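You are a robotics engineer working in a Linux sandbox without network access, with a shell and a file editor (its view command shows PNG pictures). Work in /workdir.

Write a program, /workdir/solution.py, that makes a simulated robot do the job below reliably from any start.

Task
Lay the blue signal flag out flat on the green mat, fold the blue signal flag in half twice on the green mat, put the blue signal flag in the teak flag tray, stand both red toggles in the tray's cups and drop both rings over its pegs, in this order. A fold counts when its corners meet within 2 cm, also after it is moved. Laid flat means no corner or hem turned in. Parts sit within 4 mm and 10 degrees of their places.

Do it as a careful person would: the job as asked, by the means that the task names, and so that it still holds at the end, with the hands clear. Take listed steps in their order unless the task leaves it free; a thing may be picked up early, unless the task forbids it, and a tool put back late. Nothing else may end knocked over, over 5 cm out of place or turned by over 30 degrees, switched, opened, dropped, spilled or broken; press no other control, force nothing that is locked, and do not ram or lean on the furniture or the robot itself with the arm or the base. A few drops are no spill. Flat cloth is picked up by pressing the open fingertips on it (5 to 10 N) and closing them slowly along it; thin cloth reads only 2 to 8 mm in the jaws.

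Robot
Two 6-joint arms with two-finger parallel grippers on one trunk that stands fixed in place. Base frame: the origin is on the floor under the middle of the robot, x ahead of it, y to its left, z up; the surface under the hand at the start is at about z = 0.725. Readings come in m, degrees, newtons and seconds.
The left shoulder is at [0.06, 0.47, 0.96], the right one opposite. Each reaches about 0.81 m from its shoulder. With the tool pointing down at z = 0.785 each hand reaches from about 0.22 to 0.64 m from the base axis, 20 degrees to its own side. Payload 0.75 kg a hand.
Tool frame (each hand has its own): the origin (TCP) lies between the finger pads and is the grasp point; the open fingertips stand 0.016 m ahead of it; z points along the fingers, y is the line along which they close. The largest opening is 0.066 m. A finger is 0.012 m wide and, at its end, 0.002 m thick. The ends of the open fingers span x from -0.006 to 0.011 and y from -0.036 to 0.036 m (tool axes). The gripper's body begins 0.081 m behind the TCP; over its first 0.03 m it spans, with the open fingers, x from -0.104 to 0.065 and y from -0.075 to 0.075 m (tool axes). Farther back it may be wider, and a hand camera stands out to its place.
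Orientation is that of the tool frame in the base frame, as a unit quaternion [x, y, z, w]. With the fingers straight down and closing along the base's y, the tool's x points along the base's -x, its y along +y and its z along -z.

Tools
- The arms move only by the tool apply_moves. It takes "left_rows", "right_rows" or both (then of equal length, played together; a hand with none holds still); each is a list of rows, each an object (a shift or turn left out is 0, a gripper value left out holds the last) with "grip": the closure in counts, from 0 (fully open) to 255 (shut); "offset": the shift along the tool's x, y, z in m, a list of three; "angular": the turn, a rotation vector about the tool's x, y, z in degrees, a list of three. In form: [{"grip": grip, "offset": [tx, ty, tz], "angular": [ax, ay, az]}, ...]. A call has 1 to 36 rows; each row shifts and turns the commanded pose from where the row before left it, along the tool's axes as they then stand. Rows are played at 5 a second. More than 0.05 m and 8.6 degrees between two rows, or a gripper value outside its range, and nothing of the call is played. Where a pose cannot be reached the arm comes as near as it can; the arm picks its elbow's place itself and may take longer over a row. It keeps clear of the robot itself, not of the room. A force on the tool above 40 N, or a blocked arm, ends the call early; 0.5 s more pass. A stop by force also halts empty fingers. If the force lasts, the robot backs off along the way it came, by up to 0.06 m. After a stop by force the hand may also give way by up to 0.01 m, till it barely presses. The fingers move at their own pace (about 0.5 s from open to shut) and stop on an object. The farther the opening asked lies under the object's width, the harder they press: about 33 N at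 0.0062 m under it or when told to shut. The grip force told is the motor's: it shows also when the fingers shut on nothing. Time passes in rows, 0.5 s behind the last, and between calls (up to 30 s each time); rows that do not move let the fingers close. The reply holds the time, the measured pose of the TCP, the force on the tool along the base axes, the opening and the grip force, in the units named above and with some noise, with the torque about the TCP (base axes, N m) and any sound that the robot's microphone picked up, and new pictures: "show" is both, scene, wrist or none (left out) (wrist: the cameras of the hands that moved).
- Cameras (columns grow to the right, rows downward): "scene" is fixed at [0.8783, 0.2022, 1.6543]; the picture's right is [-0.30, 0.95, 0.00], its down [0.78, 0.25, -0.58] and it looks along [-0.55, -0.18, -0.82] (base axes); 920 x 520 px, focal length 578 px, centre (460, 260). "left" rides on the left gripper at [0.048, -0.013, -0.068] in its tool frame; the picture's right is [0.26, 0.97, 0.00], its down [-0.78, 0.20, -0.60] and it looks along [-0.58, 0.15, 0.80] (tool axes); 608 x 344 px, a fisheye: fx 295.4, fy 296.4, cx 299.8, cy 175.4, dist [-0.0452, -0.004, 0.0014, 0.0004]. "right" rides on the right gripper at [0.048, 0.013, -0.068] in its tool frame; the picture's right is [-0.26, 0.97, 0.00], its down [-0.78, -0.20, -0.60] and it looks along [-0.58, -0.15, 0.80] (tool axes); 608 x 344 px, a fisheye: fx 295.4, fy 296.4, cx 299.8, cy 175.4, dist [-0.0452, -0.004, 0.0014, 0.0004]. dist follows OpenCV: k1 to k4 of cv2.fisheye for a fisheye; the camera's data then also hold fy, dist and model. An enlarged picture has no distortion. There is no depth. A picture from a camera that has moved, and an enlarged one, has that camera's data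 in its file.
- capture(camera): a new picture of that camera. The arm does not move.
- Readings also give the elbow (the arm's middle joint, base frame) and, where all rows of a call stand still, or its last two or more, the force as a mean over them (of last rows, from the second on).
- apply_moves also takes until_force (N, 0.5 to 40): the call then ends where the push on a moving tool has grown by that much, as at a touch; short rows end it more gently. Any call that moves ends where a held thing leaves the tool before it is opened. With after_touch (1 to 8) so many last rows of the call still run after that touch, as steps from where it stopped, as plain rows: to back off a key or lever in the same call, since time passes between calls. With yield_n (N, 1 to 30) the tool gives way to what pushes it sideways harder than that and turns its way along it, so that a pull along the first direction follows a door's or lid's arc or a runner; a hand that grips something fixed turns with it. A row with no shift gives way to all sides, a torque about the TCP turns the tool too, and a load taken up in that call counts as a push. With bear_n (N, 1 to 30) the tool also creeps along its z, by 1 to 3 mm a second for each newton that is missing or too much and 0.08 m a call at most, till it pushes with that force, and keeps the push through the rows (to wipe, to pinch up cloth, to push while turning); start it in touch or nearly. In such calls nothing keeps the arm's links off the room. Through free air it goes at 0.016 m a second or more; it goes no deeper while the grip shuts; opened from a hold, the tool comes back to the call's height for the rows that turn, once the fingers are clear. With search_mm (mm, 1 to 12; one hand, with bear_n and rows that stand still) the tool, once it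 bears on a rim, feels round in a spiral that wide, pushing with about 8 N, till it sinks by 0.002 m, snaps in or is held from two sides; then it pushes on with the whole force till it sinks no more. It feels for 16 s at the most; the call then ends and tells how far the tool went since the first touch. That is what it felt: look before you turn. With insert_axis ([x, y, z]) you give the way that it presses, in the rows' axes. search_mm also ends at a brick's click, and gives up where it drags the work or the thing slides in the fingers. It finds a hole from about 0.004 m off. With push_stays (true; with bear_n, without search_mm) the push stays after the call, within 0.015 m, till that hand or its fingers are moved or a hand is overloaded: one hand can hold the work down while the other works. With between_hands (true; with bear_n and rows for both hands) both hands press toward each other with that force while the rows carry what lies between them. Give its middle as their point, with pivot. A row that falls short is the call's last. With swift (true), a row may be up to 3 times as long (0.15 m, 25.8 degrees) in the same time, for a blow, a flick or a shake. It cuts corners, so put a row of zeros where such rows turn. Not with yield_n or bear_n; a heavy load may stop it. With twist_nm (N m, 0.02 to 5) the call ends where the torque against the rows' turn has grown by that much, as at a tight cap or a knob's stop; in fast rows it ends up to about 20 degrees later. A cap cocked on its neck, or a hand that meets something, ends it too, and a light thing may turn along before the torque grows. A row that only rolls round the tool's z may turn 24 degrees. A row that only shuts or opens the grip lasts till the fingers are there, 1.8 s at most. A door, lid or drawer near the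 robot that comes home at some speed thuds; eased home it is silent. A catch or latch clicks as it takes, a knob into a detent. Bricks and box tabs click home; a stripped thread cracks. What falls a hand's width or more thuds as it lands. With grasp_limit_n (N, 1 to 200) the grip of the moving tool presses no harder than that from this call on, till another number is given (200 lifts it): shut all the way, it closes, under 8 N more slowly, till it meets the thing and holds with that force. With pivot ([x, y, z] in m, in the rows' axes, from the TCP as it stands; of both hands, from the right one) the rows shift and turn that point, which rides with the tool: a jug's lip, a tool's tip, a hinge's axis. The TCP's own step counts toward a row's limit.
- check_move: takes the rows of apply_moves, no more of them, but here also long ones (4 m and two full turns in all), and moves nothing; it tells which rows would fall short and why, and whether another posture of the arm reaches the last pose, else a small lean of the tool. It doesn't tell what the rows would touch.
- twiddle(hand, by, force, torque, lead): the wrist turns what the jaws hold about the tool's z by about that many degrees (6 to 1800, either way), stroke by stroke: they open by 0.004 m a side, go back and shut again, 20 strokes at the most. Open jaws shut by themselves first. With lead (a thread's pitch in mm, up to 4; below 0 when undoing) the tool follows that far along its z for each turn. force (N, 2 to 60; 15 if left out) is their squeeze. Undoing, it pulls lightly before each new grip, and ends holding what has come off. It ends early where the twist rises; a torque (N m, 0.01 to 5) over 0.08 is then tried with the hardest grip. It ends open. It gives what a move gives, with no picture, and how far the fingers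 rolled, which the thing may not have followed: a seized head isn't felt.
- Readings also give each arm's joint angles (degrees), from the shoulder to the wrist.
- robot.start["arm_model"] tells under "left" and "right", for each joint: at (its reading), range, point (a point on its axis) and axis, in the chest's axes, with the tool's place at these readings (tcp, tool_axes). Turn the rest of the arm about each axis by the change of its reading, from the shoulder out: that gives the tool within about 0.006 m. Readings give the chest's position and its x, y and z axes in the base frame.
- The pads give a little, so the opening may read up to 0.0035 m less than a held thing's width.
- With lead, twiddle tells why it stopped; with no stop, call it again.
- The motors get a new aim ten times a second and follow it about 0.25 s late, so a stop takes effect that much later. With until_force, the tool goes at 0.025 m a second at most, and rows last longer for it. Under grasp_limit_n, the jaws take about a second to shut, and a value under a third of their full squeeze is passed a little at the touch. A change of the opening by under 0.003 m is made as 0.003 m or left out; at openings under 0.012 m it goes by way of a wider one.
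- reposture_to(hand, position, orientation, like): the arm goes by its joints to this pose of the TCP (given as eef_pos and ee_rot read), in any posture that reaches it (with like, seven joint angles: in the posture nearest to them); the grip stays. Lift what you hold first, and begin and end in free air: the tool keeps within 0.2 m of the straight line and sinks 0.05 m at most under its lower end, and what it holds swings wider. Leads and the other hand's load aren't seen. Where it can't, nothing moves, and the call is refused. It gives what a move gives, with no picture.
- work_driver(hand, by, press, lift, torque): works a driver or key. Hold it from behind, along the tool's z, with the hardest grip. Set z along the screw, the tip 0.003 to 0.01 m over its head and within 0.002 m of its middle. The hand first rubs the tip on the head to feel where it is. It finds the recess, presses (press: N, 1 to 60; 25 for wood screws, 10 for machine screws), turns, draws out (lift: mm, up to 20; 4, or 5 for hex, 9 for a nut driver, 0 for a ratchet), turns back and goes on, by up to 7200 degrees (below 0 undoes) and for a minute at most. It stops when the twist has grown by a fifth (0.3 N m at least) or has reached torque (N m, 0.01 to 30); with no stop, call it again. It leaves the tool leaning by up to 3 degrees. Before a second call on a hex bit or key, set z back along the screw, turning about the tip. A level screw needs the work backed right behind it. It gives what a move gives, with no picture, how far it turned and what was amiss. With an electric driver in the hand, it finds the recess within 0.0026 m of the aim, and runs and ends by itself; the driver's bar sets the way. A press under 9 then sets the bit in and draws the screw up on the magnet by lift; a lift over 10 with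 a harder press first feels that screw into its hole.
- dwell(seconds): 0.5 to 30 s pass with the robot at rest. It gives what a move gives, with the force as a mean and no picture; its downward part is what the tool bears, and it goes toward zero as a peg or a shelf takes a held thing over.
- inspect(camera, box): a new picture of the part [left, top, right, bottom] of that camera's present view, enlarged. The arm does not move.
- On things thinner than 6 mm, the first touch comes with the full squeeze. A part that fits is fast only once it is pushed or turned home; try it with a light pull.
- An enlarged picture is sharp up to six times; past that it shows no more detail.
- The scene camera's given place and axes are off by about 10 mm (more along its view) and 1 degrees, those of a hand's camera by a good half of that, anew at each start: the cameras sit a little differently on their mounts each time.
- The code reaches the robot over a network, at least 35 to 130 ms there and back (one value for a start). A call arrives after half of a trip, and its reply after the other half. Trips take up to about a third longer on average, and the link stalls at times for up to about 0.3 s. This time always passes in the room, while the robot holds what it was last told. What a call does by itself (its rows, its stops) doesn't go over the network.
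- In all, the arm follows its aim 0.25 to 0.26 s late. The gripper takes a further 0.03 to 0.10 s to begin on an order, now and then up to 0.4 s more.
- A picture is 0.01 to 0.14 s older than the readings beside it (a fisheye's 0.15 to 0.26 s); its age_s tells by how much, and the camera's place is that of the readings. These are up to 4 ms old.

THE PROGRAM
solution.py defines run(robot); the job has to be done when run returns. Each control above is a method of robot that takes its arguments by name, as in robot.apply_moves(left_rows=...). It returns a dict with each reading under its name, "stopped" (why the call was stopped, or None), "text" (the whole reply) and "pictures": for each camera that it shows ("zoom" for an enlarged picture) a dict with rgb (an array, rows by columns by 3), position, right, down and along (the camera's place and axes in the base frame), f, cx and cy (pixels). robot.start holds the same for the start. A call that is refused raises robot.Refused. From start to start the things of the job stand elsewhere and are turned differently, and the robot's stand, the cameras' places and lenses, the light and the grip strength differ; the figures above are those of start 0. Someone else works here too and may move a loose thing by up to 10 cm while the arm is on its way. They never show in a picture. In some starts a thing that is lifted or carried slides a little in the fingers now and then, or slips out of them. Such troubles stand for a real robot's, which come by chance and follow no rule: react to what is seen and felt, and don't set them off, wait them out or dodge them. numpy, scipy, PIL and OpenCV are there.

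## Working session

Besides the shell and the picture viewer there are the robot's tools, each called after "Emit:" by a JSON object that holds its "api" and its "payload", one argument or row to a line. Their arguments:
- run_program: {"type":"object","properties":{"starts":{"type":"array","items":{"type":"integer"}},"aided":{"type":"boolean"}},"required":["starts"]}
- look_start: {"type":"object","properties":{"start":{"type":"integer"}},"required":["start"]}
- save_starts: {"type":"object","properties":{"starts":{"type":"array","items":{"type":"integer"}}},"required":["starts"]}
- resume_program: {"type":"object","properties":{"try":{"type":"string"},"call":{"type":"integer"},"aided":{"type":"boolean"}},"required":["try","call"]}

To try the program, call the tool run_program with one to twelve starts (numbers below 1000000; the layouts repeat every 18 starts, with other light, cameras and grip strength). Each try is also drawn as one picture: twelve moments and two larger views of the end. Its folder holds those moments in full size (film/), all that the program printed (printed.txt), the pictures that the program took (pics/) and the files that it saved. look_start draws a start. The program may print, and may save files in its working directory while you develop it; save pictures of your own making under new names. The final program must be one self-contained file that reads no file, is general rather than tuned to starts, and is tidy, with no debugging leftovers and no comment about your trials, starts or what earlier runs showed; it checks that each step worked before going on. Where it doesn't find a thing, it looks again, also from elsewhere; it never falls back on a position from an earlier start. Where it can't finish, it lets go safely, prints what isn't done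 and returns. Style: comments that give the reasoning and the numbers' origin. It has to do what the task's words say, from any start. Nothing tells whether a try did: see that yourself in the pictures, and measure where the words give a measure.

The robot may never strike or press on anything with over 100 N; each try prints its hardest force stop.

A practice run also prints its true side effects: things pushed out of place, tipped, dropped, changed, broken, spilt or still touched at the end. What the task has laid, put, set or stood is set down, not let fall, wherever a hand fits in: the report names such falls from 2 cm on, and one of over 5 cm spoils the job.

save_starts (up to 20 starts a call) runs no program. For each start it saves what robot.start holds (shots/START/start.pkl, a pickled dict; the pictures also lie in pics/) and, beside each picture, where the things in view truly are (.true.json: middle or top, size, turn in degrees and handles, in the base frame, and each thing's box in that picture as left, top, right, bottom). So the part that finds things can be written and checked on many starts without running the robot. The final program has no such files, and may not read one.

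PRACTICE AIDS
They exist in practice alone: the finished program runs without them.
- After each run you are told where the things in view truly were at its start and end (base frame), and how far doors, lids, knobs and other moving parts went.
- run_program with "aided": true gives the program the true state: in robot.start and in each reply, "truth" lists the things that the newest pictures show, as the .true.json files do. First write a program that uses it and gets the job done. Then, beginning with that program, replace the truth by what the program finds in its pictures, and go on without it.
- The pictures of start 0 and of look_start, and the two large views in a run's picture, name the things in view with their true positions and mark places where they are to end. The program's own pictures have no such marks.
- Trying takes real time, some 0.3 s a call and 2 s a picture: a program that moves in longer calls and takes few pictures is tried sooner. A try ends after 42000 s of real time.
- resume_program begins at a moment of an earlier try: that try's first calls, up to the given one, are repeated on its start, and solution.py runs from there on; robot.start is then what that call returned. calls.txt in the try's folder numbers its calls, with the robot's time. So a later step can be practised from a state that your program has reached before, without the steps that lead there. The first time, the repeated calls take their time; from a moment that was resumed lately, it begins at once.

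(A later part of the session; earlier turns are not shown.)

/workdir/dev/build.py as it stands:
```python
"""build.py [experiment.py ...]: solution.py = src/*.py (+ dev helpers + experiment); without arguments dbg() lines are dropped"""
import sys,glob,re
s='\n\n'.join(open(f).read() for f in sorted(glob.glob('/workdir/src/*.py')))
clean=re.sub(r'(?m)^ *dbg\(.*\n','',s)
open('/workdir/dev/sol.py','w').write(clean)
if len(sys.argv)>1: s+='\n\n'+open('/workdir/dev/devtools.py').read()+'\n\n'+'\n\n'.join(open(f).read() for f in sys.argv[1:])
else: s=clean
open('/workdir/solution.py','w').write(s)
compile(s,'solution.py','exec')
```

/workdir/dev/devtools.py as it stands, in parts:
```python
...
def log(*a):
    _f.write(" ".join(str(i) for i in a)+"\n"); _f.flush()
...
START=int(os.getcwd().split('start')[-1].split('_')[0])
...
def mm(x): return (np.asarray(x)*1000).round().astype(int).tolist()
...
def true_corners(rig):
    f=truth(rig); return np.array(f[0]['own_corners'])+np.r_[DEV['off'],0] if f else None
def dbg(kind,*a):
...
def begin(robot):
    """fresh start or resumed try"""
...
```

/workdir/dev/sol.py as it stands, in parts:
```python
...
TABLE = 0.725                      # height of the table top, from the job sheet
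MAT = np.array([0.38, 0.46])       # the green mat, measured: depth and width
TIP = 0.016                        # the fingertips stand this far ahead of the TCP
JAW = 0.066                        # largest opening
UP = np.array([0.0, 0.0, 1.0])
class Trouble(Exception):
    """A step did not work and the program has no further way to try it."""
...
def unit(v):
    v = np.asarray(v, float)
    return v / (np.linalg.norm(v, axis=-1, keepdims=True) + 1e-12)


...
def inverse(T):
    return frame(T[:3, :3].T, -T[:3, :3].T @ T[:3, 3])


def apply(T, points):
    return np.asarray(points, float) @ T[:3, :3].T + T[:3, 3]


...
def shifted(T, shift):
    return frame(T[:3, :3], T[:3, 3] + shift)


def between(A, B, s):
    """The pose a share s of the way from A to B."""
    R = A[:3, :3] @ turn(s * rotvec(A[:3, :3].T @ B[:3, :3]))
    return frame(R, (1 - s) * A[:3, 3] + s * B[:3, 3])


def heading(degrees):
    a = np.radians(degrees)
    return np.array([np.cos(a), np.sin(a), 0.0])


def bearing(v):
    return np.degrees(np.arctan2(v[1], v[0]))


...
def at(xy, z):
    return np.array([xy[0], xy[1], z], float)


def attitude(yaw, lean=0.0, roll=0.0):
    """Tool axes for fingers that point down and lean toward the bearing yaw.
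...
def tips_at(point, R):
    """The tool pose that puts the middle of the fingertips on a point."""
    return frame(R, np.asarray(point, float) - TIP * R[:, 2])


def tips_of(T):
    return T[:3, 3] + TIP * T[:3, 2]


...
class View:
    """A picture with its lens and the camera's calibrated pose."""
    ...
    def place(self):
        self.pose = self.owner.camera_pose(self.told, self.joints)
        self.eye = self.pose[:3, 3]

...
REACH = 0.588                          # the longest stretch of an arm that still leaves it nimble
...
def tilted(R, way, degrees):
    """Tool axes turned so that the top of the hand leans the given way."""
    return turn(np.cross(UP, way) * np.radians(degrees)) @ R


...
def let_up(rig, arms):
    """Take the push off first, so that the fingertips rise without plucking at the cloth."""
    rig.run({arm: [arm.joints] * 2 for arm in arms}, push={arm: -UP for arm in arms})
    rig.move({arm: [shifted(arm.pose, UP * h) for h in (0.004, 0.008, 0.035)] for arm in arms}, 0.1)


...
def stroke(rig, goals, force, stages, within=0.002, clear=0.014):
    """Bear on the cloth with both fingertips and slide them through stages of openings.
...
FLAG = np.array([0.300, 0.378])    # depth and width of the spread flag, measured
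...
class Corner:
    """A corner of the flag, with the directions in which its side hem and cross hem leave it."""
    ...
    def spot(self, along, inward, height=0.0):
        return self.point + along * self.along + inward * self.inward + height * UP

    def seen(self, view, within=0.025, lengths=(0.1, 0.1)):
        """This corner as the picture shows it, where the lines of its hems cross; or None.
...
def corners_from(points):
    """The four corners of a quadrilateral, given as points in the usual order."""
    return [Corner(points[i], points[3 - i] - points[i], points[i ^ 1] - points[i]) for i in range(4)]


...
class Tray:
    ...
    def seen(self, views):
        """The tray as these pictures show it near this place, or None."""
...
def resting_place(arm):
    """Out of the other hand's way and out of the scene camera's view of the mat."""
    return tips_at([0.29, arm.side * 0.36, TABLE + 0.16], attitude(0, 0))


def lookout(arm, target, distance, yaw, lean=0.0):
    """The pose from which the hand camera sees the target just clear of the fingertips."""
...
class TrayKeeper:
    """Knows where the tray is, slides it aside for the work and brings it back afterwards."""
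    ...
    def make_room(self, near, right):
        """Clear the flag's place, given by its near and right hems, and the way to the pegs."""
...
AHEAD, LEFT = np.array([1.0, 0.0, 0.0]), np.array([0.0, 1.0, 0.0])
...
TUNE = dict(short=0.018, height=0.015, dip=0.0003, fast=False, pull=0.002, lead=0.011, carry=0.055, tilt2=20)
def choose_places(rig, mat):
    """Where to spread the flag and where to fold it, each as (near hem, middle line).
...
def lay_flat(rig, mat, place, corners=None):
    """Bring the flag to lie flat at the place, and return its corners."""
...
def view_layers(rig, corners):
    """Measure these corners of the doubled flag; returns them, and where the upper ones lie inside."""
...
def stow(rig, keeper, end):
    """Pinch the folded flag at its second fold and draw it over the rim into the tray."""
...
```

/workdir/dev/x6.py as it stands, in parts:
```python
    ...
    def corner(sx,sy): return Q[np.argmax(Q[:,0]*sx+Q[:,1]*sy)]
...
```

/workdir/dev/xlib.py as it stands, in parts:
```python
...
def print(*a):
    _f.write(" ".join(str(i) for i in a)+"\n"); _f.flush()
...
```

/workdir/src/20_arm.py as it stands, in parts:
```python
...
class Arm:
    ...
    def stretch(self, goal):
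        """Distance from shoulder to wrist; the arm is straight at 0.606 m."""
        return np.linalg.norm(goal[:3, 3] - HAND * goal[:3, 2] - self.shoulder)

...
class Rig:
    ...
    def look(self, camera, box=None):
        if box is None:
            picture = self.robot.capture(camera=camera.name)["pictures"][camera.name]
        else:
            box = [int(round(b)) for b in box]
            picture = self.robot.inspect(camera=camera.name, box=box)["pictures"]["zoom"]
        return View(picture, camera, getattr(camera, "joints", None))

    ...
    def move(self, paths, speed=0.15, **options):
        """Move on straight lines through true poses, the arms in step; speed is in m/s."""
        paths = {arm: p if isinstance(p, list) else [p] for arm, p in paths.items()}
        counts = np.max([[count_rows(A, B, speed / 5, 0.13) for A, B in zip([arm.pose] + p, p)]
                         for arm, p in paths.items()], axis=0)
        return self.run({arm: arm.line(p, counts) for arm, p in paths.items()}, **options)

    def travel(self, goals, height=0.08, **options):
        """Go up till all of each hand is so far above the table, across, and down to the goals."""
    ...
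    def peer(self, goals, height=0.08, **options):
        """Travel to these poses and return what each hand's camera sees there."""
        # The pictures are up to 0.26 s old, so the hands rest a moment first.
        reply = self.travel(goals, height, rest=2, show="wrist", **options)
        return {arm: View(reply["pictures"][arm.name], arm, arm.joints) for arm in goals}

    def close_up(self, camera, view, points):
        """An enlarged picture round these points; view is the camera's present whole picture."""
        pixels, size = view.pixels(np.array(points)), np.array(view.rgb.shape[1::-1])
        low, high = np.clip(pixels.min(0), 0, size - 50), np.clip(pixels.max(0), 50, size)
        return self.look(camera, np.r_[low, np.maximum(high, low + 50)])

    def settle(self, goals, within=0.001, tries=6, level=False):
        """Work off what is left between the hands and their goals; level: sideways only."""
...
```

```bash
cd /workdir; cp -r /tmp/src_027 src_old2; cat > dev/y2.py <<'E'
def lower_tip_at(point, R, opening):
    upward = R[:, 1] * np.sign(R[2, 1])
    return tips_at(point + upward * opening / 2 - 0.0025 * R[:, 0], R)

def slip_under(rig, hems, height, depth, tag):
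    """hems: arm -> (point on the hem, tool axes)"""
    def poses(depth, height, opening=0.04):
        return {arm: lower_tip_at(at(point + unit(R[:, 2] * [1, 1, 0]) * depth, TABLE + height), R, opening)
                for arm, (point, R) in hems.items()}
    rig.travel(poses(-0.022, 0.035), 0.05, jaws={arm: 0.04 for arm in hems})
    rig.move(poses(-0.012, height), 0.06)
    rig.settle(poses(-0.012, height), 0.001, 3)
    for a in hems: dbg('zoom', rig, tag+'before', a)
    rig.move(poses(depth - 0.002, height), 0.04)
    dbg('state', rig, tag+'in', list(hems))
    for a in hems: dbg('zoom', rig, tag+'in', a)
    rig.move(poses(depth, height + 0.001, 0), 0.02, jaws={arm: 0 for arm in hems}, rest=2)
    dbg('state', rig, tag+'shut', list(hems))
    for a in hems: dbg('zoom', rig, tag+'shut', a)
    return poses

def raise_hem(rig, arm, corner, first, span, end, inset, lean=20):
    T = tips_at(corner.spot(first + span / 2, inset), attitude(bearing(corner.inward), lean))
    rig.travel({arm: shifted(T, UP * 0.04)}, 0.05, jaws={arm: span})
    stroke(rig, {arm: T}, 8.0, {arm: [[span], [span - 0.008], [(span + end) / 2 - 0.004, end]]}, 0.0015, 0.016)
    dbg('state', rig, 'ruck', [arm]); dbg('zoom', rig, 'ruck', arm)
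    let_up(rig, [arm])
    dbg('state', rig, 'ruckfree', [arm]); dbg('zoom', rig, 'ruckfree', arm)

def side_hold(arm, flip, tilt):
    share = flip / 180
    return tilted(attitude(arm.side * (160 - 140 * share)), heading(arm.side * (70 + 40 * share)), tilt)

def far_corners(rig, corners):
    left, right = rig.arms
    far = {left: corners[3], right: corners[2]}
    span, end = TUNE['span'], TUNE['end']
    raise_hem(rig, right, far[right], 0.005, span, end, TUNE['inset'])
    hems = {left: (far[left].spot(0.025, 0.005), side_hold(left, 0, 35)),
            right: (far[right].spot(0.005 + span / 2, 0.003), side_hold(right, 0, 35))}
    todo = dict(hems)
    for attempt in range(3):
        poses = slip_under(rig, todo, 0.002, TUNE['depth'], '1')
        todo = {a: h for a, h in todo.items() if a.width < 0.0003}
        if not todo: return
        rig.move({a: poses(0.006, 0.002)[a] for a in todo}, 0.04, jaws={a: 0.04 for a in todo})
        rig.move({a: poses(-0.022, 0.035)[a] for a in todo}, 0.08)
        for a in todo:
            rig.look(rig.scene); C = true_corners(rig); c = corners_from(C)[3 if a is left else 2]
            raise_hem(rig, a, c, 0.005, 0.05, 0.012, 0.014)
            todo[a] = (c.spot(0.03, 0.003), side_hold(a, 0, 35))
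    raise Trouble('no far corner')

def intool(rig, tag):
    C = true_corners(rig)
    log('   T', tag, *[f"{a.name[0]} {mm(apply(inverse(a.pose), C[i]) - [0, 0, TIP])}" for a, i in zip(rig.arms, (3, 2))])

def fold1(rig, corners):
    arms = left, right = rig.arms
    tips = {a: tips_of(a.pose) for a in arms}
    reach = {left: 0.025, right: 0.005 + TUNE['span'] / 2}
    inset = {a: TUNE['depth'] for a in arms}
    span = tips[left][1] - tips[right][1] + 0.002
    intool(rig, 'shut')
    near = {a: Corner(true_corners(rig)[i], AHEAD, -a.side * LEFT) for a, i in zip(arms, (0, 1))}
    def hands(distance, height, flip, tilt, slack):
        middle = (near[left].point[1] + near[right].point[1] - 0.003) / 2
        return {a: tips_at([near[a].point[0] + distance + (reach[a] - 0.025) * (flip / 90 - 1), middle + a.side * (span - slack) / 2, TABLE + height],
                           side_hold(a, flip, tilt if np.isscalar(tilt) else tilt[a is right])) for a in arms}
    s = TUNE['slack']; last = (18, TUNE['tiltr'])
    legs = [[(0.265, 0.035, 25, 38, 0), (0.228, 0.08, 60, 50, s), (0.185, 0.108, 82, 58, s), (0.14, 0.12, 95, 58, s)],
            [(0.095, 0.108, 112, 52, s), (0.055, 0.082, 135, 40, s)],
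            [(0.032, 0.052, 155, (28, 35), s / 2), (0.026, 0.026, 170, last, 0)],
            [(0.025, 0.007, 178, last, 0)]]
    for leg in legs:
        P = [hands(*p) for p in leg]
        reply = rig.move({a: [p[a] for p in P] for a in arms}, 0.1 if len(leg) > 1 else 0.05, rest=1, show="wrist")
        dbg('state', rig, '1arc', arms); intool(rig, '')
        views = {a: View(reply["pictures"][a.name], a, a.joints) for a in arms}
        dbg('keep', rig, '1arc', *views.values())
        dbg('corners', rig, 'near', [near[a].seen(views[a], 0.02, (0.05, 0.05)) for a in arms])
        if min(a.width for a in arms) < 0.0003: raise Trouble('slipped')
        if len(leg) > 1: near = {a: Corner(true_corners(rig)[i], AHEAD, -a.side * LEFT) for a, i in zip(arms, (0, 1))}
    rig.settle(P[-1], 0.002, 1)
    dbg('state', rig, '1laid', arms)
    release(rig, P[-1])
    dbg('state', rig, '1free', arms)

def release(rig, poses):
    opening = 0.008
    out = {a: -unit(T[:3, 2] * [1, 1, 0]) for a, T in poses.items()}
    poses = {a: shifted(T, out[a] * opening / 2 + UP * opening / 2 * abs(T[2, 1])) for a, T in poses.items()}
    rig.move(poses, 0.04, jaws={a: opening for a in poses}, rest=1)
    dbg('state', rig, 'open', list(poses))
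    w = TUNE['wipe']
    rig.move({a: [shifted(T, out[a] * w + UP * 0.002), shifted(T, out[a] * w + UP * 0.05)] if w > 0.01 else
                 [shifted(T, -T[:3, 2] * 0.02), shifted(T, -T[:3, 2] * 0.02 + UP * 0.03)] for a, T in poses.items()}, 0.06)

def grip2(rig):
    left, right = rig.arms
    for how in TUNE['hows']:
        rig.look(rig.scene); C = true_corners(rig)
        c = Corner([max(C[1, 0], C[2, 0]), min(C[1, 1], C[2, 1])], AHEAD, LEFT)
        R = tilted(attitude(0), LEFT, -35)
        log('how', how)
        if how == 'direct': station, h = 0.022, 0.0008
        elif how == 'self':
            raise_hem(rig, right, c, 0.008, 0.056, 0.02, 0.016); station, h = 0.036, 0.001
        else:
            T = tips_at(c.spot(0.04, 0.03), attitude(90, -36))
            rig.travel({left: shifted(T, UP * 0.05 + LEFT * 0.02), right: lower_tip_at(c.spot(0.04, -0.03, 0.04), R, 0.04)}, 0.06, jaws={left: JAW, right: 0.04})
            stroke(rig, {left: T}, 8.0, {left: [[JAW], [0.058], [0.045, 0.032]]}, clear=0.012); station, h = 0.04, 0.001
        poses = slip_under(rig, {right: (c.spot(station, 0.002), R)}, h, 0.016, '2')
        if how == 'left':
            rig.run({left: [left.joints] * 2}, push={left: -UP})
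            rig.move({left: [shifted(left.pose, UP * up + LEFT * away) for up, away in ((0.006, 0), (0.03, 0.02), (0.12, 0.2))]}, 0.2)
        if right.width > 0.00115: return station
        rig.move(poses(0.012, 0.002), 0.04, jaws={right: 0.04})
        rig.move({right: [poses(-0.012, 0.002)[right], poses(-0.03, 0.04)[right]]}, 0.06)
    raise Trouble('no end')

def fold2(rig, mat, station):
    left, right = rig.arms
    half, radius = FLAG[1] / 2 - 0.012, 0.162
    meet = max(0.02, mat.place[1] - MAT[1] / 2 + half + 0.003)
    start = tips_of(right.pose); C = true_corners(rig)
    log('   T2', *[mm(C[i] - start) for i in (1, 2)])
    def hand(x, y, height, tilt):
        return tips_at([x, y, TABLE + height], tilted(attitude(0, 10), LEFT, tilt))
    drawn = min(start[1] + 0.008, meet - 0.251) if C[0, 1] > meet else start[1]
    path = [shifted(right.pose, UP * 0.04 + LEFT * 0.008), hand(start[0], start[1] + 0.01, 0.09, -20),
            hand(start[0], (start[1] + drawn) / 2, radius + 0.015, -10), hand(start[0], drawn, radius + 0.015, -10)]
    goal = resting_place(left)
    rig.move({right: path, left: [between(left.pose, goal, s) for s in (0.5, 1, 1, 1)]}, 0.1)
    def find():
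        C = true_corners(rig); return Corner((C[0] + C[3]) / 2, AHEAD, -LEFT)
    rig.look(rig.scene); end = find()
    dbg('state', rig, '2drag', [right])
    tilt = 25
    while tilt > -10 and right.stretch(hand(start[0], end.point[1] - 0.011, 0.016, tilt)) > REACH: tilt -= 2
    def arc(degrees):
        angle = np.radians(degrees); reach = radius * (1 - 0.1 * np.sin(2 * angle))
        return hand(end.point[0] + station, end.point[1] - half + reach * np.sin(angle), reach * np.cos(angle) + 0.012, tilt * min(1, degrees / 50))
    for stations in ((0, 25), (50, 72)):
        reply = rig.move({right: [arc(d) for d in stations]}, 0.1, rest=1, show="wrist")
        dbg('state', rig, '2arc', [right]); view = View(reply["pictures"]["right"], right, right.joints); dbg('keep', rig, '2arc', view)
        dbg('corners', rig, 'end', [end.seen(view, 0.02, (0.06, 0.07))]); end = find()
    for h in (0.03, 0.012):
        goal = {right: hand(end.point[0] + station, end.point[1] - 0.014, h, tilt)}
        reply = rig.move(goal, 0.05, rest=1, show='wrist'); dbg('keep', rig, '2low', View(reply["pictures"]["right"], right, right.joints))
        dbg('state', rig, '2low', [right]); end = find()
    rig.settle(goal, 0.002, 1); dbg('zoom', rig, '2laid', right)
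    T = goal[right]; T = shifted(T, LEFT * 0.004 + UP * 0.002)
    rig.move({right: T}, 0.04, jaws={right: 0.008}, rest=1); dbg('state', rig, 'open', [right])
    T = tips_at(tips_of(T) + LEFT * 0.025, tilted(T[:3, :3], LEFT, -10))
    rig.move({right: [T, shifted(T, UP * 0.05 - LEFT * 0.01)]}, 0.06)
    v = rig.peer({right: lookout(right, end.spot(0.01, 0.01), 0.14, 0, 5)}, 0.06, jaws={right: JAW})[right]; dbg('keep', rig, '2see', v)
    dbg('keep', rig, '2seez', rig.close_up(right, v, [end.spot(s, d) for s in (-.025, .05) for d in (-.025, .05)])); dbg('state', rig, 'FOLD2', [])
    return end

@guarded
def run(robot):
    rig,mat=begin(robot); k=ORDER.index(START)
    TUNE.update(span=[0.044,0.056][k%2],end=[0.010,0.020,0.028][k%3],inset=[0.008,0.014][k//6],depth=[0.011,0.015][k//2%2],slack=[0.004,0.014][k//3%2],
                tiltr=[20,35][k//4%2],wipe=[0.022,0.022,0][k%3],hows=[('direct','self','left'),('self','left'),('left','self')][k//2%3],carry=[0.055,0.09,0.13][k%3])
    log('mode',TUNE)
    keeper=TrayKeeper(rig)
    try:
        on_mat,for_folds=choose_places(rig,mat); on_mat[0]=max(on_mat[0],0.265); log('places',on_mat,for_folds,mat.place)
        keeper.find(); keeper.make_room(0.4,on_mat[1]-FLAG[1]/2)
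        corners=lay_flat(rig,mat,on_mat)
        far_corners(rig,corners); fold1(rig,corners)
        C=true_corners(rig); seen,gaps=view_layers(rig,{a:Corner(C[i],AHEAD,-a.side*LEFT) for a,i in zip(rig.arms,(0,1))})
        dbg('state',rig,'FOLD1',[])
        end=fold2(rig,mat,grip2(rig))
        stow(rig,keeper,end)
    except Trouble as e:
        log('TROUBLE',e); print('TROUBLE',e)
ORDER=[216,217,218,219,220,221,222,223,224,228,230,232]
E
python3 dev/build.py dev/y2.py
```

```text
(no output)
```

Emit:
{"api": "run_program", "payload": {
  "starts": [216,217,218,219,220,221,222,223,224,228,230,232],
  "aided": true
}}

```text
start 216: the program ran to its end; ended at 0 s after 3 calls; force stops 0; side effects: none; picture: runs/029_start216/film.png
truly, at the start (base frame, m): blue signal flag middle [0.416, 0.02, 0.732], its own corners [[0.277, 0.141, 0.725], [0.268, -0.113, 0.736], [0.568, -0.105, 0.725], [0.572, 0.09, 0.727]], 63% lying open; green mat top [0.415, 0.005, 0.725], turned -90.0 degrees; teak flag tray inside top [0.408, -0.359, 0.731], turned -66.0 degrees; teak flag tray middle [0.385, -0.369, 0.741], turned -66.0 degrees; flag toggle middle [0.268, 0.445, 0.747], turned 27.0 degrees; halyard ring middle [0.282, 0.4, 0.735], turned -65.0 degrees; flag toggle middle [0.329, 0.341, 0.756], turned -42.0 degrees; halyard ring middle [0.374, 0.336, 0.737], turned -177.0 degrees; toggle board middle [0.314, 0.325, 0.733], turned -98.0 degrees
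truly, at the end (base frame, m): blue signal flag middle [0.416, 0.02, 0.732], its own corners [[0.277, 0.141, 0.725], [0.268, -0.113, 0.736], [0.568, -0.105, 0.725], [0.572, 0.09, 0.727]], 63% lying open; green mat top [0.415, 0.005, 0.725], turned -90.0 degrees; teak flag tray inside top [0.408, -0.359, 0.731], turned -66.0 degrees; teak flag tray middle [0.385, -0.369, 0.741], turned -66.0 degrees; flag toggle middle [0.268, 0.445, 0.747], turned 27.0 degrees; halyard ring middle [0.282, 0.4, 0.735], turned -65.0 degrees; flag toggle middle [0.329, 0.341, 0.756], turned -42.0 degrees; halyard ring middle [0.374, 0.336, 0.737], turned -177.0 degrees; toggle board middle [0.314, 0.325, 0.733], turned -98.0 degrees
CRASH

start 217: the program ran to its end; ended at 1 s after 3 calls; force stops 0; side effects: none; picture: runs/029_start217/film.png
truly, at the start (base frame, m): blue signal flag middle [0.466, -0.03, 0.732], its own corners [[0.327, 0.091, 0.725], [0.318, -0.163, 0.736], [0.618, -0.155, 0.725], [0.622, 0.04, 0.727]], 63% lying open; green mat top [0.465, -0.045, 0.725], turned -90.0 degrees; teak flag tray inside top [0.512, -0.373, 0.731], turned -96.0 degrees; teak flag tray middle [0.487, -0.371, 0.741], turned -96.0 degrees; flag toggle middle [0.302, 0.32, 0.734], turned 84.0 degrees; halyard ring middle [0.382, 0.382, 0.728], turned -20.0 degrees; flag toggle middle [0.498, 0.3, 0.734], turned -92.0 degrees; halyard ring middle [0.351, 0.215, 0.737], turned 100.0 degrees; toggle board middle [0.394, 0.277, 0.733], turned -94.0 degrees
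truly, at the end (base frame, m): blue signal flag middle [0.466, -0.03, 0.732], its own corners [[0.327, 0.091, 0.725], [0.318, -0.163, 0.736], [0.618, -0.155, 0.725], [0.622, 0.04, 0.727]], 63% lying open; green mat top [0.465, -0.045, 0.725], turned -90.0 degrees; teak flag tray inside top [0.512, -0.373, 0.731], turned -96.0 degrees; teak flag tray middle [0.487, -0.371, 0.741], turned -96.0 degrees; flag toggle middle [0.302, 0.32, 0.734], turned 84.0 degrees; halyard ring middle [0.382, 0.382, 0.728], turned -20.0 degrees; flag toggle middle [0.498, 0.3, 0.734], turned -92.0 degrees; halyard ring middle [0.351, 0.215, 0.737], turned 100.0 degrees; toggle board middle [0.394, 0.277, 0.733], turned -94.0 degrees
CRASH

start 218: the program ran to its end; ended at 257 s after 186 calls; force stops 0; side effects: none; picture: runs/029_start218/film.png
truly, at the start (base frame, m): blue signal flag middle [0.416, 0.07, 0.732], its own corners [[0.277, 0.191, 0.725], [0.268, -0.063, 0.736], [0.568, -0.055, 0.725], [0.572, 0.14, 0.727]], 63% lying open; green mat top [0.415, 0.055, 0.725], turned -90.0 degrees; teak flag tray inside top [0.47, -0.278, 0.731], turned -106.0 degrees; teak flag tray middle [0.446, -0.271, 0.741], turned -106.0 degrees; flag toggle middle [0.272, 0.475, 0.747], turned -56.0 degrees; halyard ring middle [0.261, 0.421, 0.728], turned -168.0 degrees; flag toggle middle [0.381, 0.326, 0.756], turned -105.0 degrees; halyard ring middle [0.289, 0.363, 0.737], turned -153.0 degrees; toggle board middle [0.35, 0.385, 0.733], turned -90.0 degrees
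truly, at the end (base frame, m): blue signal flag middle [0.433, -0.379, 0.737], its own corners [[0.412, -0.302, 0.731], [0.446, -0.299, 0.743], [0.435, -0.295, 0.731], [0.406, -0.297, 0.74]], 18% lying open; green mat top [0.415, 0.055, 0.725], turned -90.0 degrees; teak flag tray inside top [0.466, -0.379, 0.731], turned -105.0 degrees; teak flag tray middle [0.442, -0.373, 0.741], turned -105.0 degrees; flag toggle middle [0.272, 0.475, 0.747], turned -56.0 degrees; halyard ring middle [0.261, 0.421, 0.728], turned -168.0 degrees; flag toggle middle [0.381, 0.326, 0.756], turned -105.0 degrees; halyard ring middle [0.289, 0.363, 0.737], turned -153.0 degrees; toggle board middle [0.35, 0.385, 0.733], turned -90.0 degrees

start 219: the program ran to its end; ended at 145 s after 109 calls; force stops 1, the hardest at 54 N; side effects: none; picture: runs/029_start219/film.png
truly, at the start (base frame, m): blue signal flag middle [0.416, -0.03, 0.732], its own corners [[0.277, 0.091, 0.725], [0.268, -0.163, 0.736], [0.568, -0.155, 0.725], [0.572, 0.04, 0.727]], 63% lying open; green mat top [0.415, -0.045, 0.725], turned -90.0 degrees; teak flag tray inside top [0.394, -0.436, 0.731], turned -101.0 degrees; teak flag tray middle [0.369, -0.431, 0.741], turned -101.0 degrees; flag toggle middle [0.297, 0.31, 0.734], turned -86.0 degrees; halyard ring middle [0.353, 0.386, 0.728], turned -95.0 degrees; flag toggle middle [0.429, 0.309, 0.756], turned 125.0 degrees; halyard ring middle [0.327, 0.241, 0.737], turned 90.0 degrees; toggle board middle [0.389, 0.27, 0.733], turned -91.0 degrees
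truly, at the end (base frame, m): blue signal flag middle [0.4, -0.445, 0.737], its own corners [[0.387, -0.35, 0.731], [0.396, -0.381, 0.764], [0.372, -0.361, 0.756], [0.376, -0.362, 0.743]], 23% lying open; green mat top [0.415, -0.045, 0.725], turned -90.0 degrees; teak flag tray inside top [0.438, -0.443, 0.731], turned -102.0 degrees; teak flag tray middle [0.414, -0.437, 0.741], turned -102.0 degrees; flag toggle middle [0.297, 0.31, 0.734], turned -86.0 degrees; halyard ring middle [0.353, 0.386, 0.728], turned -95.0 degrees; flag toggle middle [0.429, 0.309, 0.756], turned 125.0 degrees; halyard ring middle [0.327, 0.241, 0.737], turned 90.0 degrees; toggle board middle [0.389, 0.27, 0.733], turned -91.0 degrees

start 220: the program ran to its end; ended at 70 s after 51 calls; force stops 0; side effects: none; picture: runs/029_start220/film.png
truly, at the start (base frame, m): blue signal flag middle [0.416, -0.03, 0.732], its own corners [[0.277, 0.091, 0.725], [0.268, -0.163, 0.736], [0.568, -0.155, 0.725], [0.572, 0.04, 0.727]], 63% lying open; green mat top [0.415, -0.045, 0.725], turned -90.0 degrees; teak flag tray inside top [0.422, -0.342, 0.731], turned -88.0 degrees; teak flag tray middle [0.397, -0.343, 0.741], turned -88.0 degrees; flag toggle middle [0.364, 0.338, 0.756], turned -177.0 degrees; halyard ring middle [0.373, 0.386, 0.728], turned -152.0 degrees; flag toggle middle [0.33, 0.276, 0.756], turned 63.0 degrees; halyard ring middle [0.31, 0.213, 0.737], turned 137.0 degrees; toggle board middle [0.345, 0.278, 0.733], turned -84.0 degrees
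truly, at the end (base frame, m): blue signal flag middle [0.4, -0.022, 0.727], its own corners [[0.262, 0.166, 0.725], [0.258, -0.208, 0.735], [0.536, -0.209, 0.725], [0.533, 0.164, 0.738]], 93% lying open; green mat top [0.415, -0.045, 0.725], turned -90.0 degrees; teak flag tray inside top [0.419, -0.416, 0.731], turned -88.0 degrees; teak flag tray middle [0.394, -0.417, 0.741], turned -88.0 degrees; flag toggle middle [0.364, 0.338, 0.756], turned -177.0 degrees; halyard ring middle [0.373, 0.386, 0.728], turned -152.0 degrees; flag toggle middle [0.33, 0.276, 0.756], turned 63.0 degrees; halyard ring middle [0.31, 0.213, 0.737], turned 137.0 degrees; toggle board middle [0.345, 0.278, 0.733], turned -84.0 degrees
TROUBLE the flag does not lie flat

start 221: the program ran to its end; ended at 83 s after 58 calls; force stops 0; side effects: none; picture: runs/029_start221/film.png
truly, at the start (base frame, m): blue signal flag middle [0.416, -0.03, 0.732], its own corners [[0.277, 0.091, 0.725], [0.268, -0.163, 0.736], [0.568, -0.155, 0.725], [0.572, 0.04, 0.727]], 63% lying open; green mat top [0.415, -0.045, 0.725], turned -90.0 degrees; teak flag tray inside top [0.41, -0.312, 0.731], turned -85.0 degrees; teak flag tray middle [0.385, -0.314, 0.741], turned -85.0 degrees; flag toggle middle [0.276, 0.396, 0.747], turned 141.0 degrees; halyard ring middle [0.334, 0.378, 0.728], turned -102.0 degrees; flag toggle middle [0.368, 0.281, 0.756], turned 175.0 degrees; halyard ring middle [0.416, 0.356, 0.734], turned -18.0 degrees; toggle board middle [0.35, 0.285, 0.733], turned -90.0 degrees
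truly, at the end (base frame, m): blue signal flag middle [0.329, -0.052, 0.727], its own corners [[0.259, 0.132, 0.725], [0.28, -0.245, 0.727], [0.264, -0.241, 0.725], [0.247, 0.114, 0.743]], 54% lying open; green mat top [0.415, -0.045, 0.725], turned -90.0 degrees; teak flag tray inside top [0.412, -0.419, 0.731], turned -86.0 degrees; teak flag tray middle [0.387, -0.421, 0.741], turned -86.0 degrees; flag toggle middle [0.276, 0.396, 0.747], turned 141.0 degrees; halyard ring middle [0.334, 0.378, 0.728], turned -102.0 degrees; flag toggle middle [0.368, 0.281, 0.756], turned 175.0 degrees; halyard ring middle [0.416, 0.356, 0.734], turned -18.0 degrees; toggle board middle [0.35, 0.285, 0.733], turned -90.0 degrees
TROUBLE a place is out of reach

start 222: the program ran to its end; ended at 0 s after 3 calls; force stops 0; side effects: none; picture: runs/029_start222/film.png
truly, at the start (base frame, m): blue signal flag middle [0.416, -0.03, 0.732], its own corners [[0.277, 0.091, 0.725], [0.268, -0.163, 0.736], [0.568, -0.155, 0.725], [0.572, 0.04, 0.727]], 63% lying open; green mat top [0.415, -0.045, 0.725], turned -90.0 degrees; teak flag tray inside top [0.438, -0.355, 0.731], turned -107.0 degrees; teak flag tray middle [0.414, -0.348, 0.741], turned -107.0 degrees; flag toggle middle [0.255, 0.336, 0.734], turned 96.0 degrees; halyard ring middle [0.384, 0.367, 0.728], turned 154.0 degrees; flag toggle middle [0.446, 0.286, 0.734], turned 96.0 degrees; halyard ring middle [0.39, 0.223, 0.737], turned 133.0 degrees; toggle board middle [0.35, 0.285, 0.733], turned -90.0 degrees
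truly, at the end (base frame, m): blue signal flag middle [0.416, -0.03, 0.732], its own corners [[0.277, 0.091, 0.725], [0.268, -0.163, 0.736], [0.568, -0.155, 0.725], [0.572, 0.04, 0.727]], 63% lying open; green mat top [0.415, -0.045, 0.725], turned -90.0 degrees; teak flag tray inside top [0.438, -0.355, 0.731], turned -107.0 degrees; teak flag tray middle [0.414, -0.348, 0.741], turned -107.0 degrees; flag toggle middle [0.255, 0.336, 0.734], turned 96.0 degrees; halyard ring middle [0.384, 0.367, 0.728], turned 154.0 degrees; flag toggle middle [0.446, 0.286, 0.734], turned 96.0 degrees; halyard ring middle [0.39, 0.223, 0.737], turned 133.0 degrees; toggle board middle [0.35, 0.285, 0.733], turned -90.0 degrees
CRASH

start 223: the program ran to its end; ended at 17 s after 12 calls; force stops 0; side effects: none; picture: runs/029_start223/film.png
truly, at the start (base frame, m): blue signal flag middle [0.416, 0.07, 0.733], its own corners [[0.277, 0.192, 0.725], [0.267, -0.061, 0.735], [0.565, -0.05, 0.743], [0.572, 0.14, 0.727]], 62% lying open; green mat top [0.415, 0.055, 0.725], turned -90.0 degrees; teak flag tray inside top [0.468, -0.207, 0.731], turned -70.0 degrees; teak flag tray middle [0.445, -0.216, 0.741], turned -70.0 degrees; flag toggle middle [0.323, 0.516, 0.747], turned -12.0 degrees; halyard ring middle [0.268, 0.481, 0.728], turned -68.0 degrees; flag toggle middle [0.355, 0.326, 0.756], turned 142.0 degrees; halyard ring middle [0.403, 0.383, 0.737], turned -159.0 degrees; toggle board middle [0.352, 0.358, 0.733], turned -88.0 degrees
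truly, at the end (base frame, m): blue signal flag middle [0.416, 0.07, 0.732], its own corners [[0.277, 0.192, 0.725], [0.268, -0.061, 0.736], [0.567, -0.052, 0.725], [0.572, 0.14, 0.727]], 62% lying open; green mat top [0.415, 0.055, 0.725], turned -90.0 degrees; teak flag tray inside top [0.468, -0.359, 0.731], turned -70.0 degrees; teak flag tray middle [0.445, -0.367, 0.741], turned -70.0 degrees; flag toggle middle [0.323, 0.516, 0.747], turned -12.0 degrees; halyard ring middle [0.268, 0.481, 0.728], turned -68.0 degrees; flag toggle middle [0.355, 0.326, 0.756], turned 142.0 degrees; halyard ring middle [0.403, 0.383, 0.737], turned -159.0 degrees; toggle board middle [0.352, 0.358, 0.733], turned -88.0 degrees
TROUBLE a place is out of reach

start 224: the program ran to its end; ended at 172 s after 125 calls; force stops 1, the hardest at 40 N; side effects: none; picture: runs/029_start224/film.png
truly, at the start (base frame, m): blue signal flag middle [0.416, -0.03, 0.732], its own corners [[0.277, 0.091, 0.725], [0.268, -0.163, 0.736], [0.568, -0.155, 0.725], [0.572, 0.04, 0.727]], 63% lying open; green mat top [0.415, -0.045, 0.725], turned -90.0 degrees; teak flag tray inside top [0.459, -0.347, 0.731], turned -100.0 degrees; teak flag tray middle [0.434, -0.343, 0.741], turned -100.0 degrees; flag toggle middle [0.34, 0.346, 0.756], turned -167.0 degrees; halyard ring middle [0.254, 0.368, 0.728], turned -29.0 degrees; flag toggle middle [0.36, 0.224, 0.756], turned -50.0 degrees; halyard ring middle [0.286, 0.218, 0.735], turned -90.0 degrees; toggle board middle [0.35, 0.285, 0.733], turned -90.0 degrees
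truly, at the end (base frame, m): blue signal flag middle [0.429, -0.438, 0.74], its own corners [[0.439, -0.335, 0.731], [0.354, -0.386, 0.731], [0.445, -0.332, 0.736], [0.439, -0.331, 0.735]], 23% lying open; green mat top [0.415, -0.045, 0.725], turned -90.0 degrees; teak flag tray inside top [0.458, -0.438, 0.731], turned -100.0 degrees; teak flag tray middle [0.433, -0.434, 0.741], turned -100.0 degrees; flag toggle middle [0.34, 0.346, 0.756], turned -167.0 degrees; halyard ring middle [0.254, 0.368, 0.728], turned -29.0 degrees; flag toggle middle [0.36, 0.224, 0.756], turned -50.0 degrees; halyard ring middle [0.286, 0.218, 0.735], turned -90.0 degrees; toggle board middle [0.35, 0.285, 0.733], turned -90.0 degrees

start 228: the program ran to its end; ended at 66 s after 49 calls; force stops 0; side effects: none; picture: runs/029_start228/film.png
truly, at the start (base frame, m): blue signal flag middle [0.416, 0.12, 0.732], its own corners [[0.277, 0.241, 0.725], [0.268, -0.013, 0.736], [0.568, -0.005, 0.725], [0.572, 0.19, 0.727]], 63% lying open; green mat top [0.415, 0.105, 0.725], turned -90.0 degrees; teak flag tray inside top [0.432, -0.278, 0.731], turned -93.0 degrees; teak flag tray middle [0.407, -0.277, 0.741], turned -93.0 degrees; flag toggle middle [0.259, 0.498, 0.747], turned 37.0 degrees; halyard ring middle [0.362, 0.527, 0.728], turned -75.0 degrees; flag toggle middle [0.326, 0.372, 0.756], turned 173.0 degrees; halyard ring middle [0.32, 0.439, 0.737], turned 144.0 degrees; toggle board middle [0.35, 0.435, 0.733], turned -90.0 degrees
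truly, at the end (base frame, m): blue signal flag middle [0.4, 0.069, 0.727], its own corners [[0.28, 0.265, 0.725], [0.269, -0.102, 0.736], [0.507, -0.128, 0.729], [0.533, 0.231, 0.738]], 81% lying open; green mat top [0.415, 0.105, 0.725], turned -90.0 degrees; teak flag tray inside top [0.431, -0.329, 0.731], turned -93.0 degrees; teak flag tray middle [0.406, -0.328, 0.741], turned -93.0 degrees; flag toggle middle [0.259, 0.498, 0.747], turned 37.0 degrees; halyard ring middle [0.362, 0.527, 0.728], turned -75.0 degrees; flag toggle middle [0.326, 0.372, 0.756], turned 173.0 degrees; halyard ring middle [0.32, 0.439, 0.737], turned 144.0 degrees; toggle board middle [0.35, 0.435, 0.733], turned -90.0 degrees
TROUBLE the flag does not lie flat

start 230: the program ran to its end; ended at 105 s after 77 calls; force stops 0; side effects: none; picture: runs/029_start230/film.png
truly, at the start (base frame, m): blue signal flag middle [0.466, -0.08, 0.732], its own corners [[0.327, 0.041, 0.725], [0.318, -0.213, 0.736], [0.618, -0.205, 0.725], [0.622, -0.01, 0.727]], 63% lying open; green mat top [0.465, -0.095, 0.725], turned -90.0 degrees; teak flag tray inside top [0.493, -0.411, 0.731], turned -72.0 degrees; teak flag tray middle [0.469, -0.418, 0.741], turned -72.0 degrees; flag toggle middle [0.437, 0.36, 0.747], turned -60.0 degrees; halyard ring middle [0.351, 0.316, 0.728], turned 21.0 degrees; flag toggle middle [0.305, 0.219, 0.734], turned 82.0 degrees; halyard ring middle [0.39, 0.246, 0.741], turned 167.0 degrees; toggle board middle [0.4, 0.235, 0.733], turned -90.0 degrees
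truly, at the end (base frame, m): blue signal flag middle [0.356, -0.095, 0.728], its own corners [[0.316, 0.097, 0.725], [0.275, -0.274, 0.736], [0.268, -0.246, 0.738], [0.321, 0.088, 0.746]], 49% lying open; green mat top [0.465, -0.095, 0.725], turned -90.0 degrees; teak flag tray inside top [0.49, -0.465, 0.731], turned -73.0 degrees; teak flag tray middle [0.467, -0.472, 0.741], turned -73.0 degrees; flag toggle middle [0.437, 0.36, 0.747], turned -60.0 degrees; halyard ring middle [0.351, 0.316, 0.728], turned 21.0 degrees; flag toggle middle [0.305, 0.219, 0.734], turned 82.0 degrees; halyard ring middle [0.39, 0.246, 0.741], turned 167.0 degrees; toggle board middle [0.4, 0.235, 0.733], turned -90.0 degrees
TROUBLE a place is out of reach

start 232: the program ran to its end; ended at 92 s after 60 calls; force stops 0; side effects: none; picture: runs/029_start232/film.png
truly, at the start (base frame, m): blue signal flag middle [0.416, 0.12, 0.732], its own corners [[0.277, 0.241, 0.725], [0.268, -0.013, 0.736], [0.568, -0.005, 0.725], [0.572, 0.19, 0.727]], 63% lying open; green mat top [0.415, 0.105, 0.725], turned -90.0 degrees; teak flag tray inside top [0.39, -0.242, 0.731], turned -84.0 degrees; teak flag tray middle [0.365, -0.245, 0.741], turned -84.0 degrees; flag toggle middle [0.323, 0.539, 0.747], turned 119.0 degrees; halyard ring middle [0.299, 0.465, 0.742], turned 133.0 degrees; flag toggle middle [0.326, 0.34, 0.734], turned 2.0 degrees; halyard ring middle [0.318, 0.403, 0.744], turned -90.0 degrees; toggle board middle [0.35, 0.435, 0.733], turned -90.0 degrees
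truly, at the end (base frame, m): blue signal flag middle [0.41, 0.068, 0.727], its own corners [[0.265, 0.258, 0.725], [0.261, -0.114, 0.739], [0.556, -0.123, 0.725], [0.561, 0.252, 0.737]], 100% lying open; green mat top [0.415, 0.105, 0.725], turned -90.0 degrees; teak flag tray inside top [0.412, -0.334, 0.731], turned -84.0 degrees; teak flag tray middle [0.388, -0.337, 0.741], turned -84.0 degrees; flag toggle middle [0.323, 0.539, 0.747], turned 119.0 degrees; halyard ring middle [0.299, 0.465, 0.742], turned 133.0 degrees; flag toggle middle [0.326, 0.34, 0.734], turned 2.0 degrees; halyard ring middle [0.318, 0.403, 0.744], turned -90.0 degrees; toggle board middle [0.35, 0.435, 0.733], turned -90.0 degrees
TROUBLE the flag does not lie flat
```

```bash
cd /workdir; ls; ls runs | tail -30; wc -l src/*.py dev/*.py
```

```text
dev
pics
runs
shots
solution.py
src
src_old
src_old2
start0
021_start90
022_start126
023_start126
024_start126
025_start126
026_start126
027_start216
027_start217
027_start218
027_start219
027_start220
027_start221
027_start222
027_start223
027_start224
027_start228
027_start230
027_start232
029_start216
029_start217
029_start218
029_start219
029_start220
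029_start221
029_start222
029_start223
029_start224
029_start228
029_start230
029_start232
    18 src/00_head.py
   225 src/10_geom.py
   279 src/20_arm.py
    37 src/25_clear.py
   187 src/30_calib.py
   113 src/40_touch.py
   115 src/45_flag_sight.py
    92 src/46_tray_sight.py
    86 src/50_tray.py
   389 src/60_flag.py
    25 dev/an12.py
    16 dev/beam.py
     9 dev/build.py
    14 dev/cal1.py
    36 dev/cal2.py
    15 dev/cal3.py
    20 dev/cal4.py
    19 dev/cal5.py
    29 dev/carve.py
    10 dev/col.py
    88 dev/devtools.py
    32 dev/fake.py
    21 dev/layouts.py
    33 dev/meas.py
    17 dev/mont.py
    15 dev/plan2.py
     9 dev/replay.py
    13 dev/sheet.py
  1513 dev/sol.py
    23 dev/stiff.py
    21 dev/stiff2.py
    28 dev/t_cal.py
    16 dev/t_corner.py
    16 dev/t_hair.py
    15 dev/t_side.py
    21 dev/t_tray.py
    65 dev/vis.py
    11 dev/x1.py
    88 dev/x10.py
    54 dev/x11.py
    58 dev/x12.py
    66 dev/x13.py
    63 dev/x14.py
   120 dev/x15.py
    82 dev/x16.py
    37 dev/x17.py
     3 dev/x18.py
    24 dev/x2.py
    73 dev/x3.py
    73 dev/x4.py
    29 dev/x5.py
   114 dev/x6.py
    88 dev/x7.py
    76 dev/x8.py
    59 dev/x9.py
    55 dev/xc2.py
    64 dev/xc3.py
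   116 dev/xcommon.py
    65 dev/xlib.py
    16 dev/y1.py
   179 dev/y2.py
  5293 total
```

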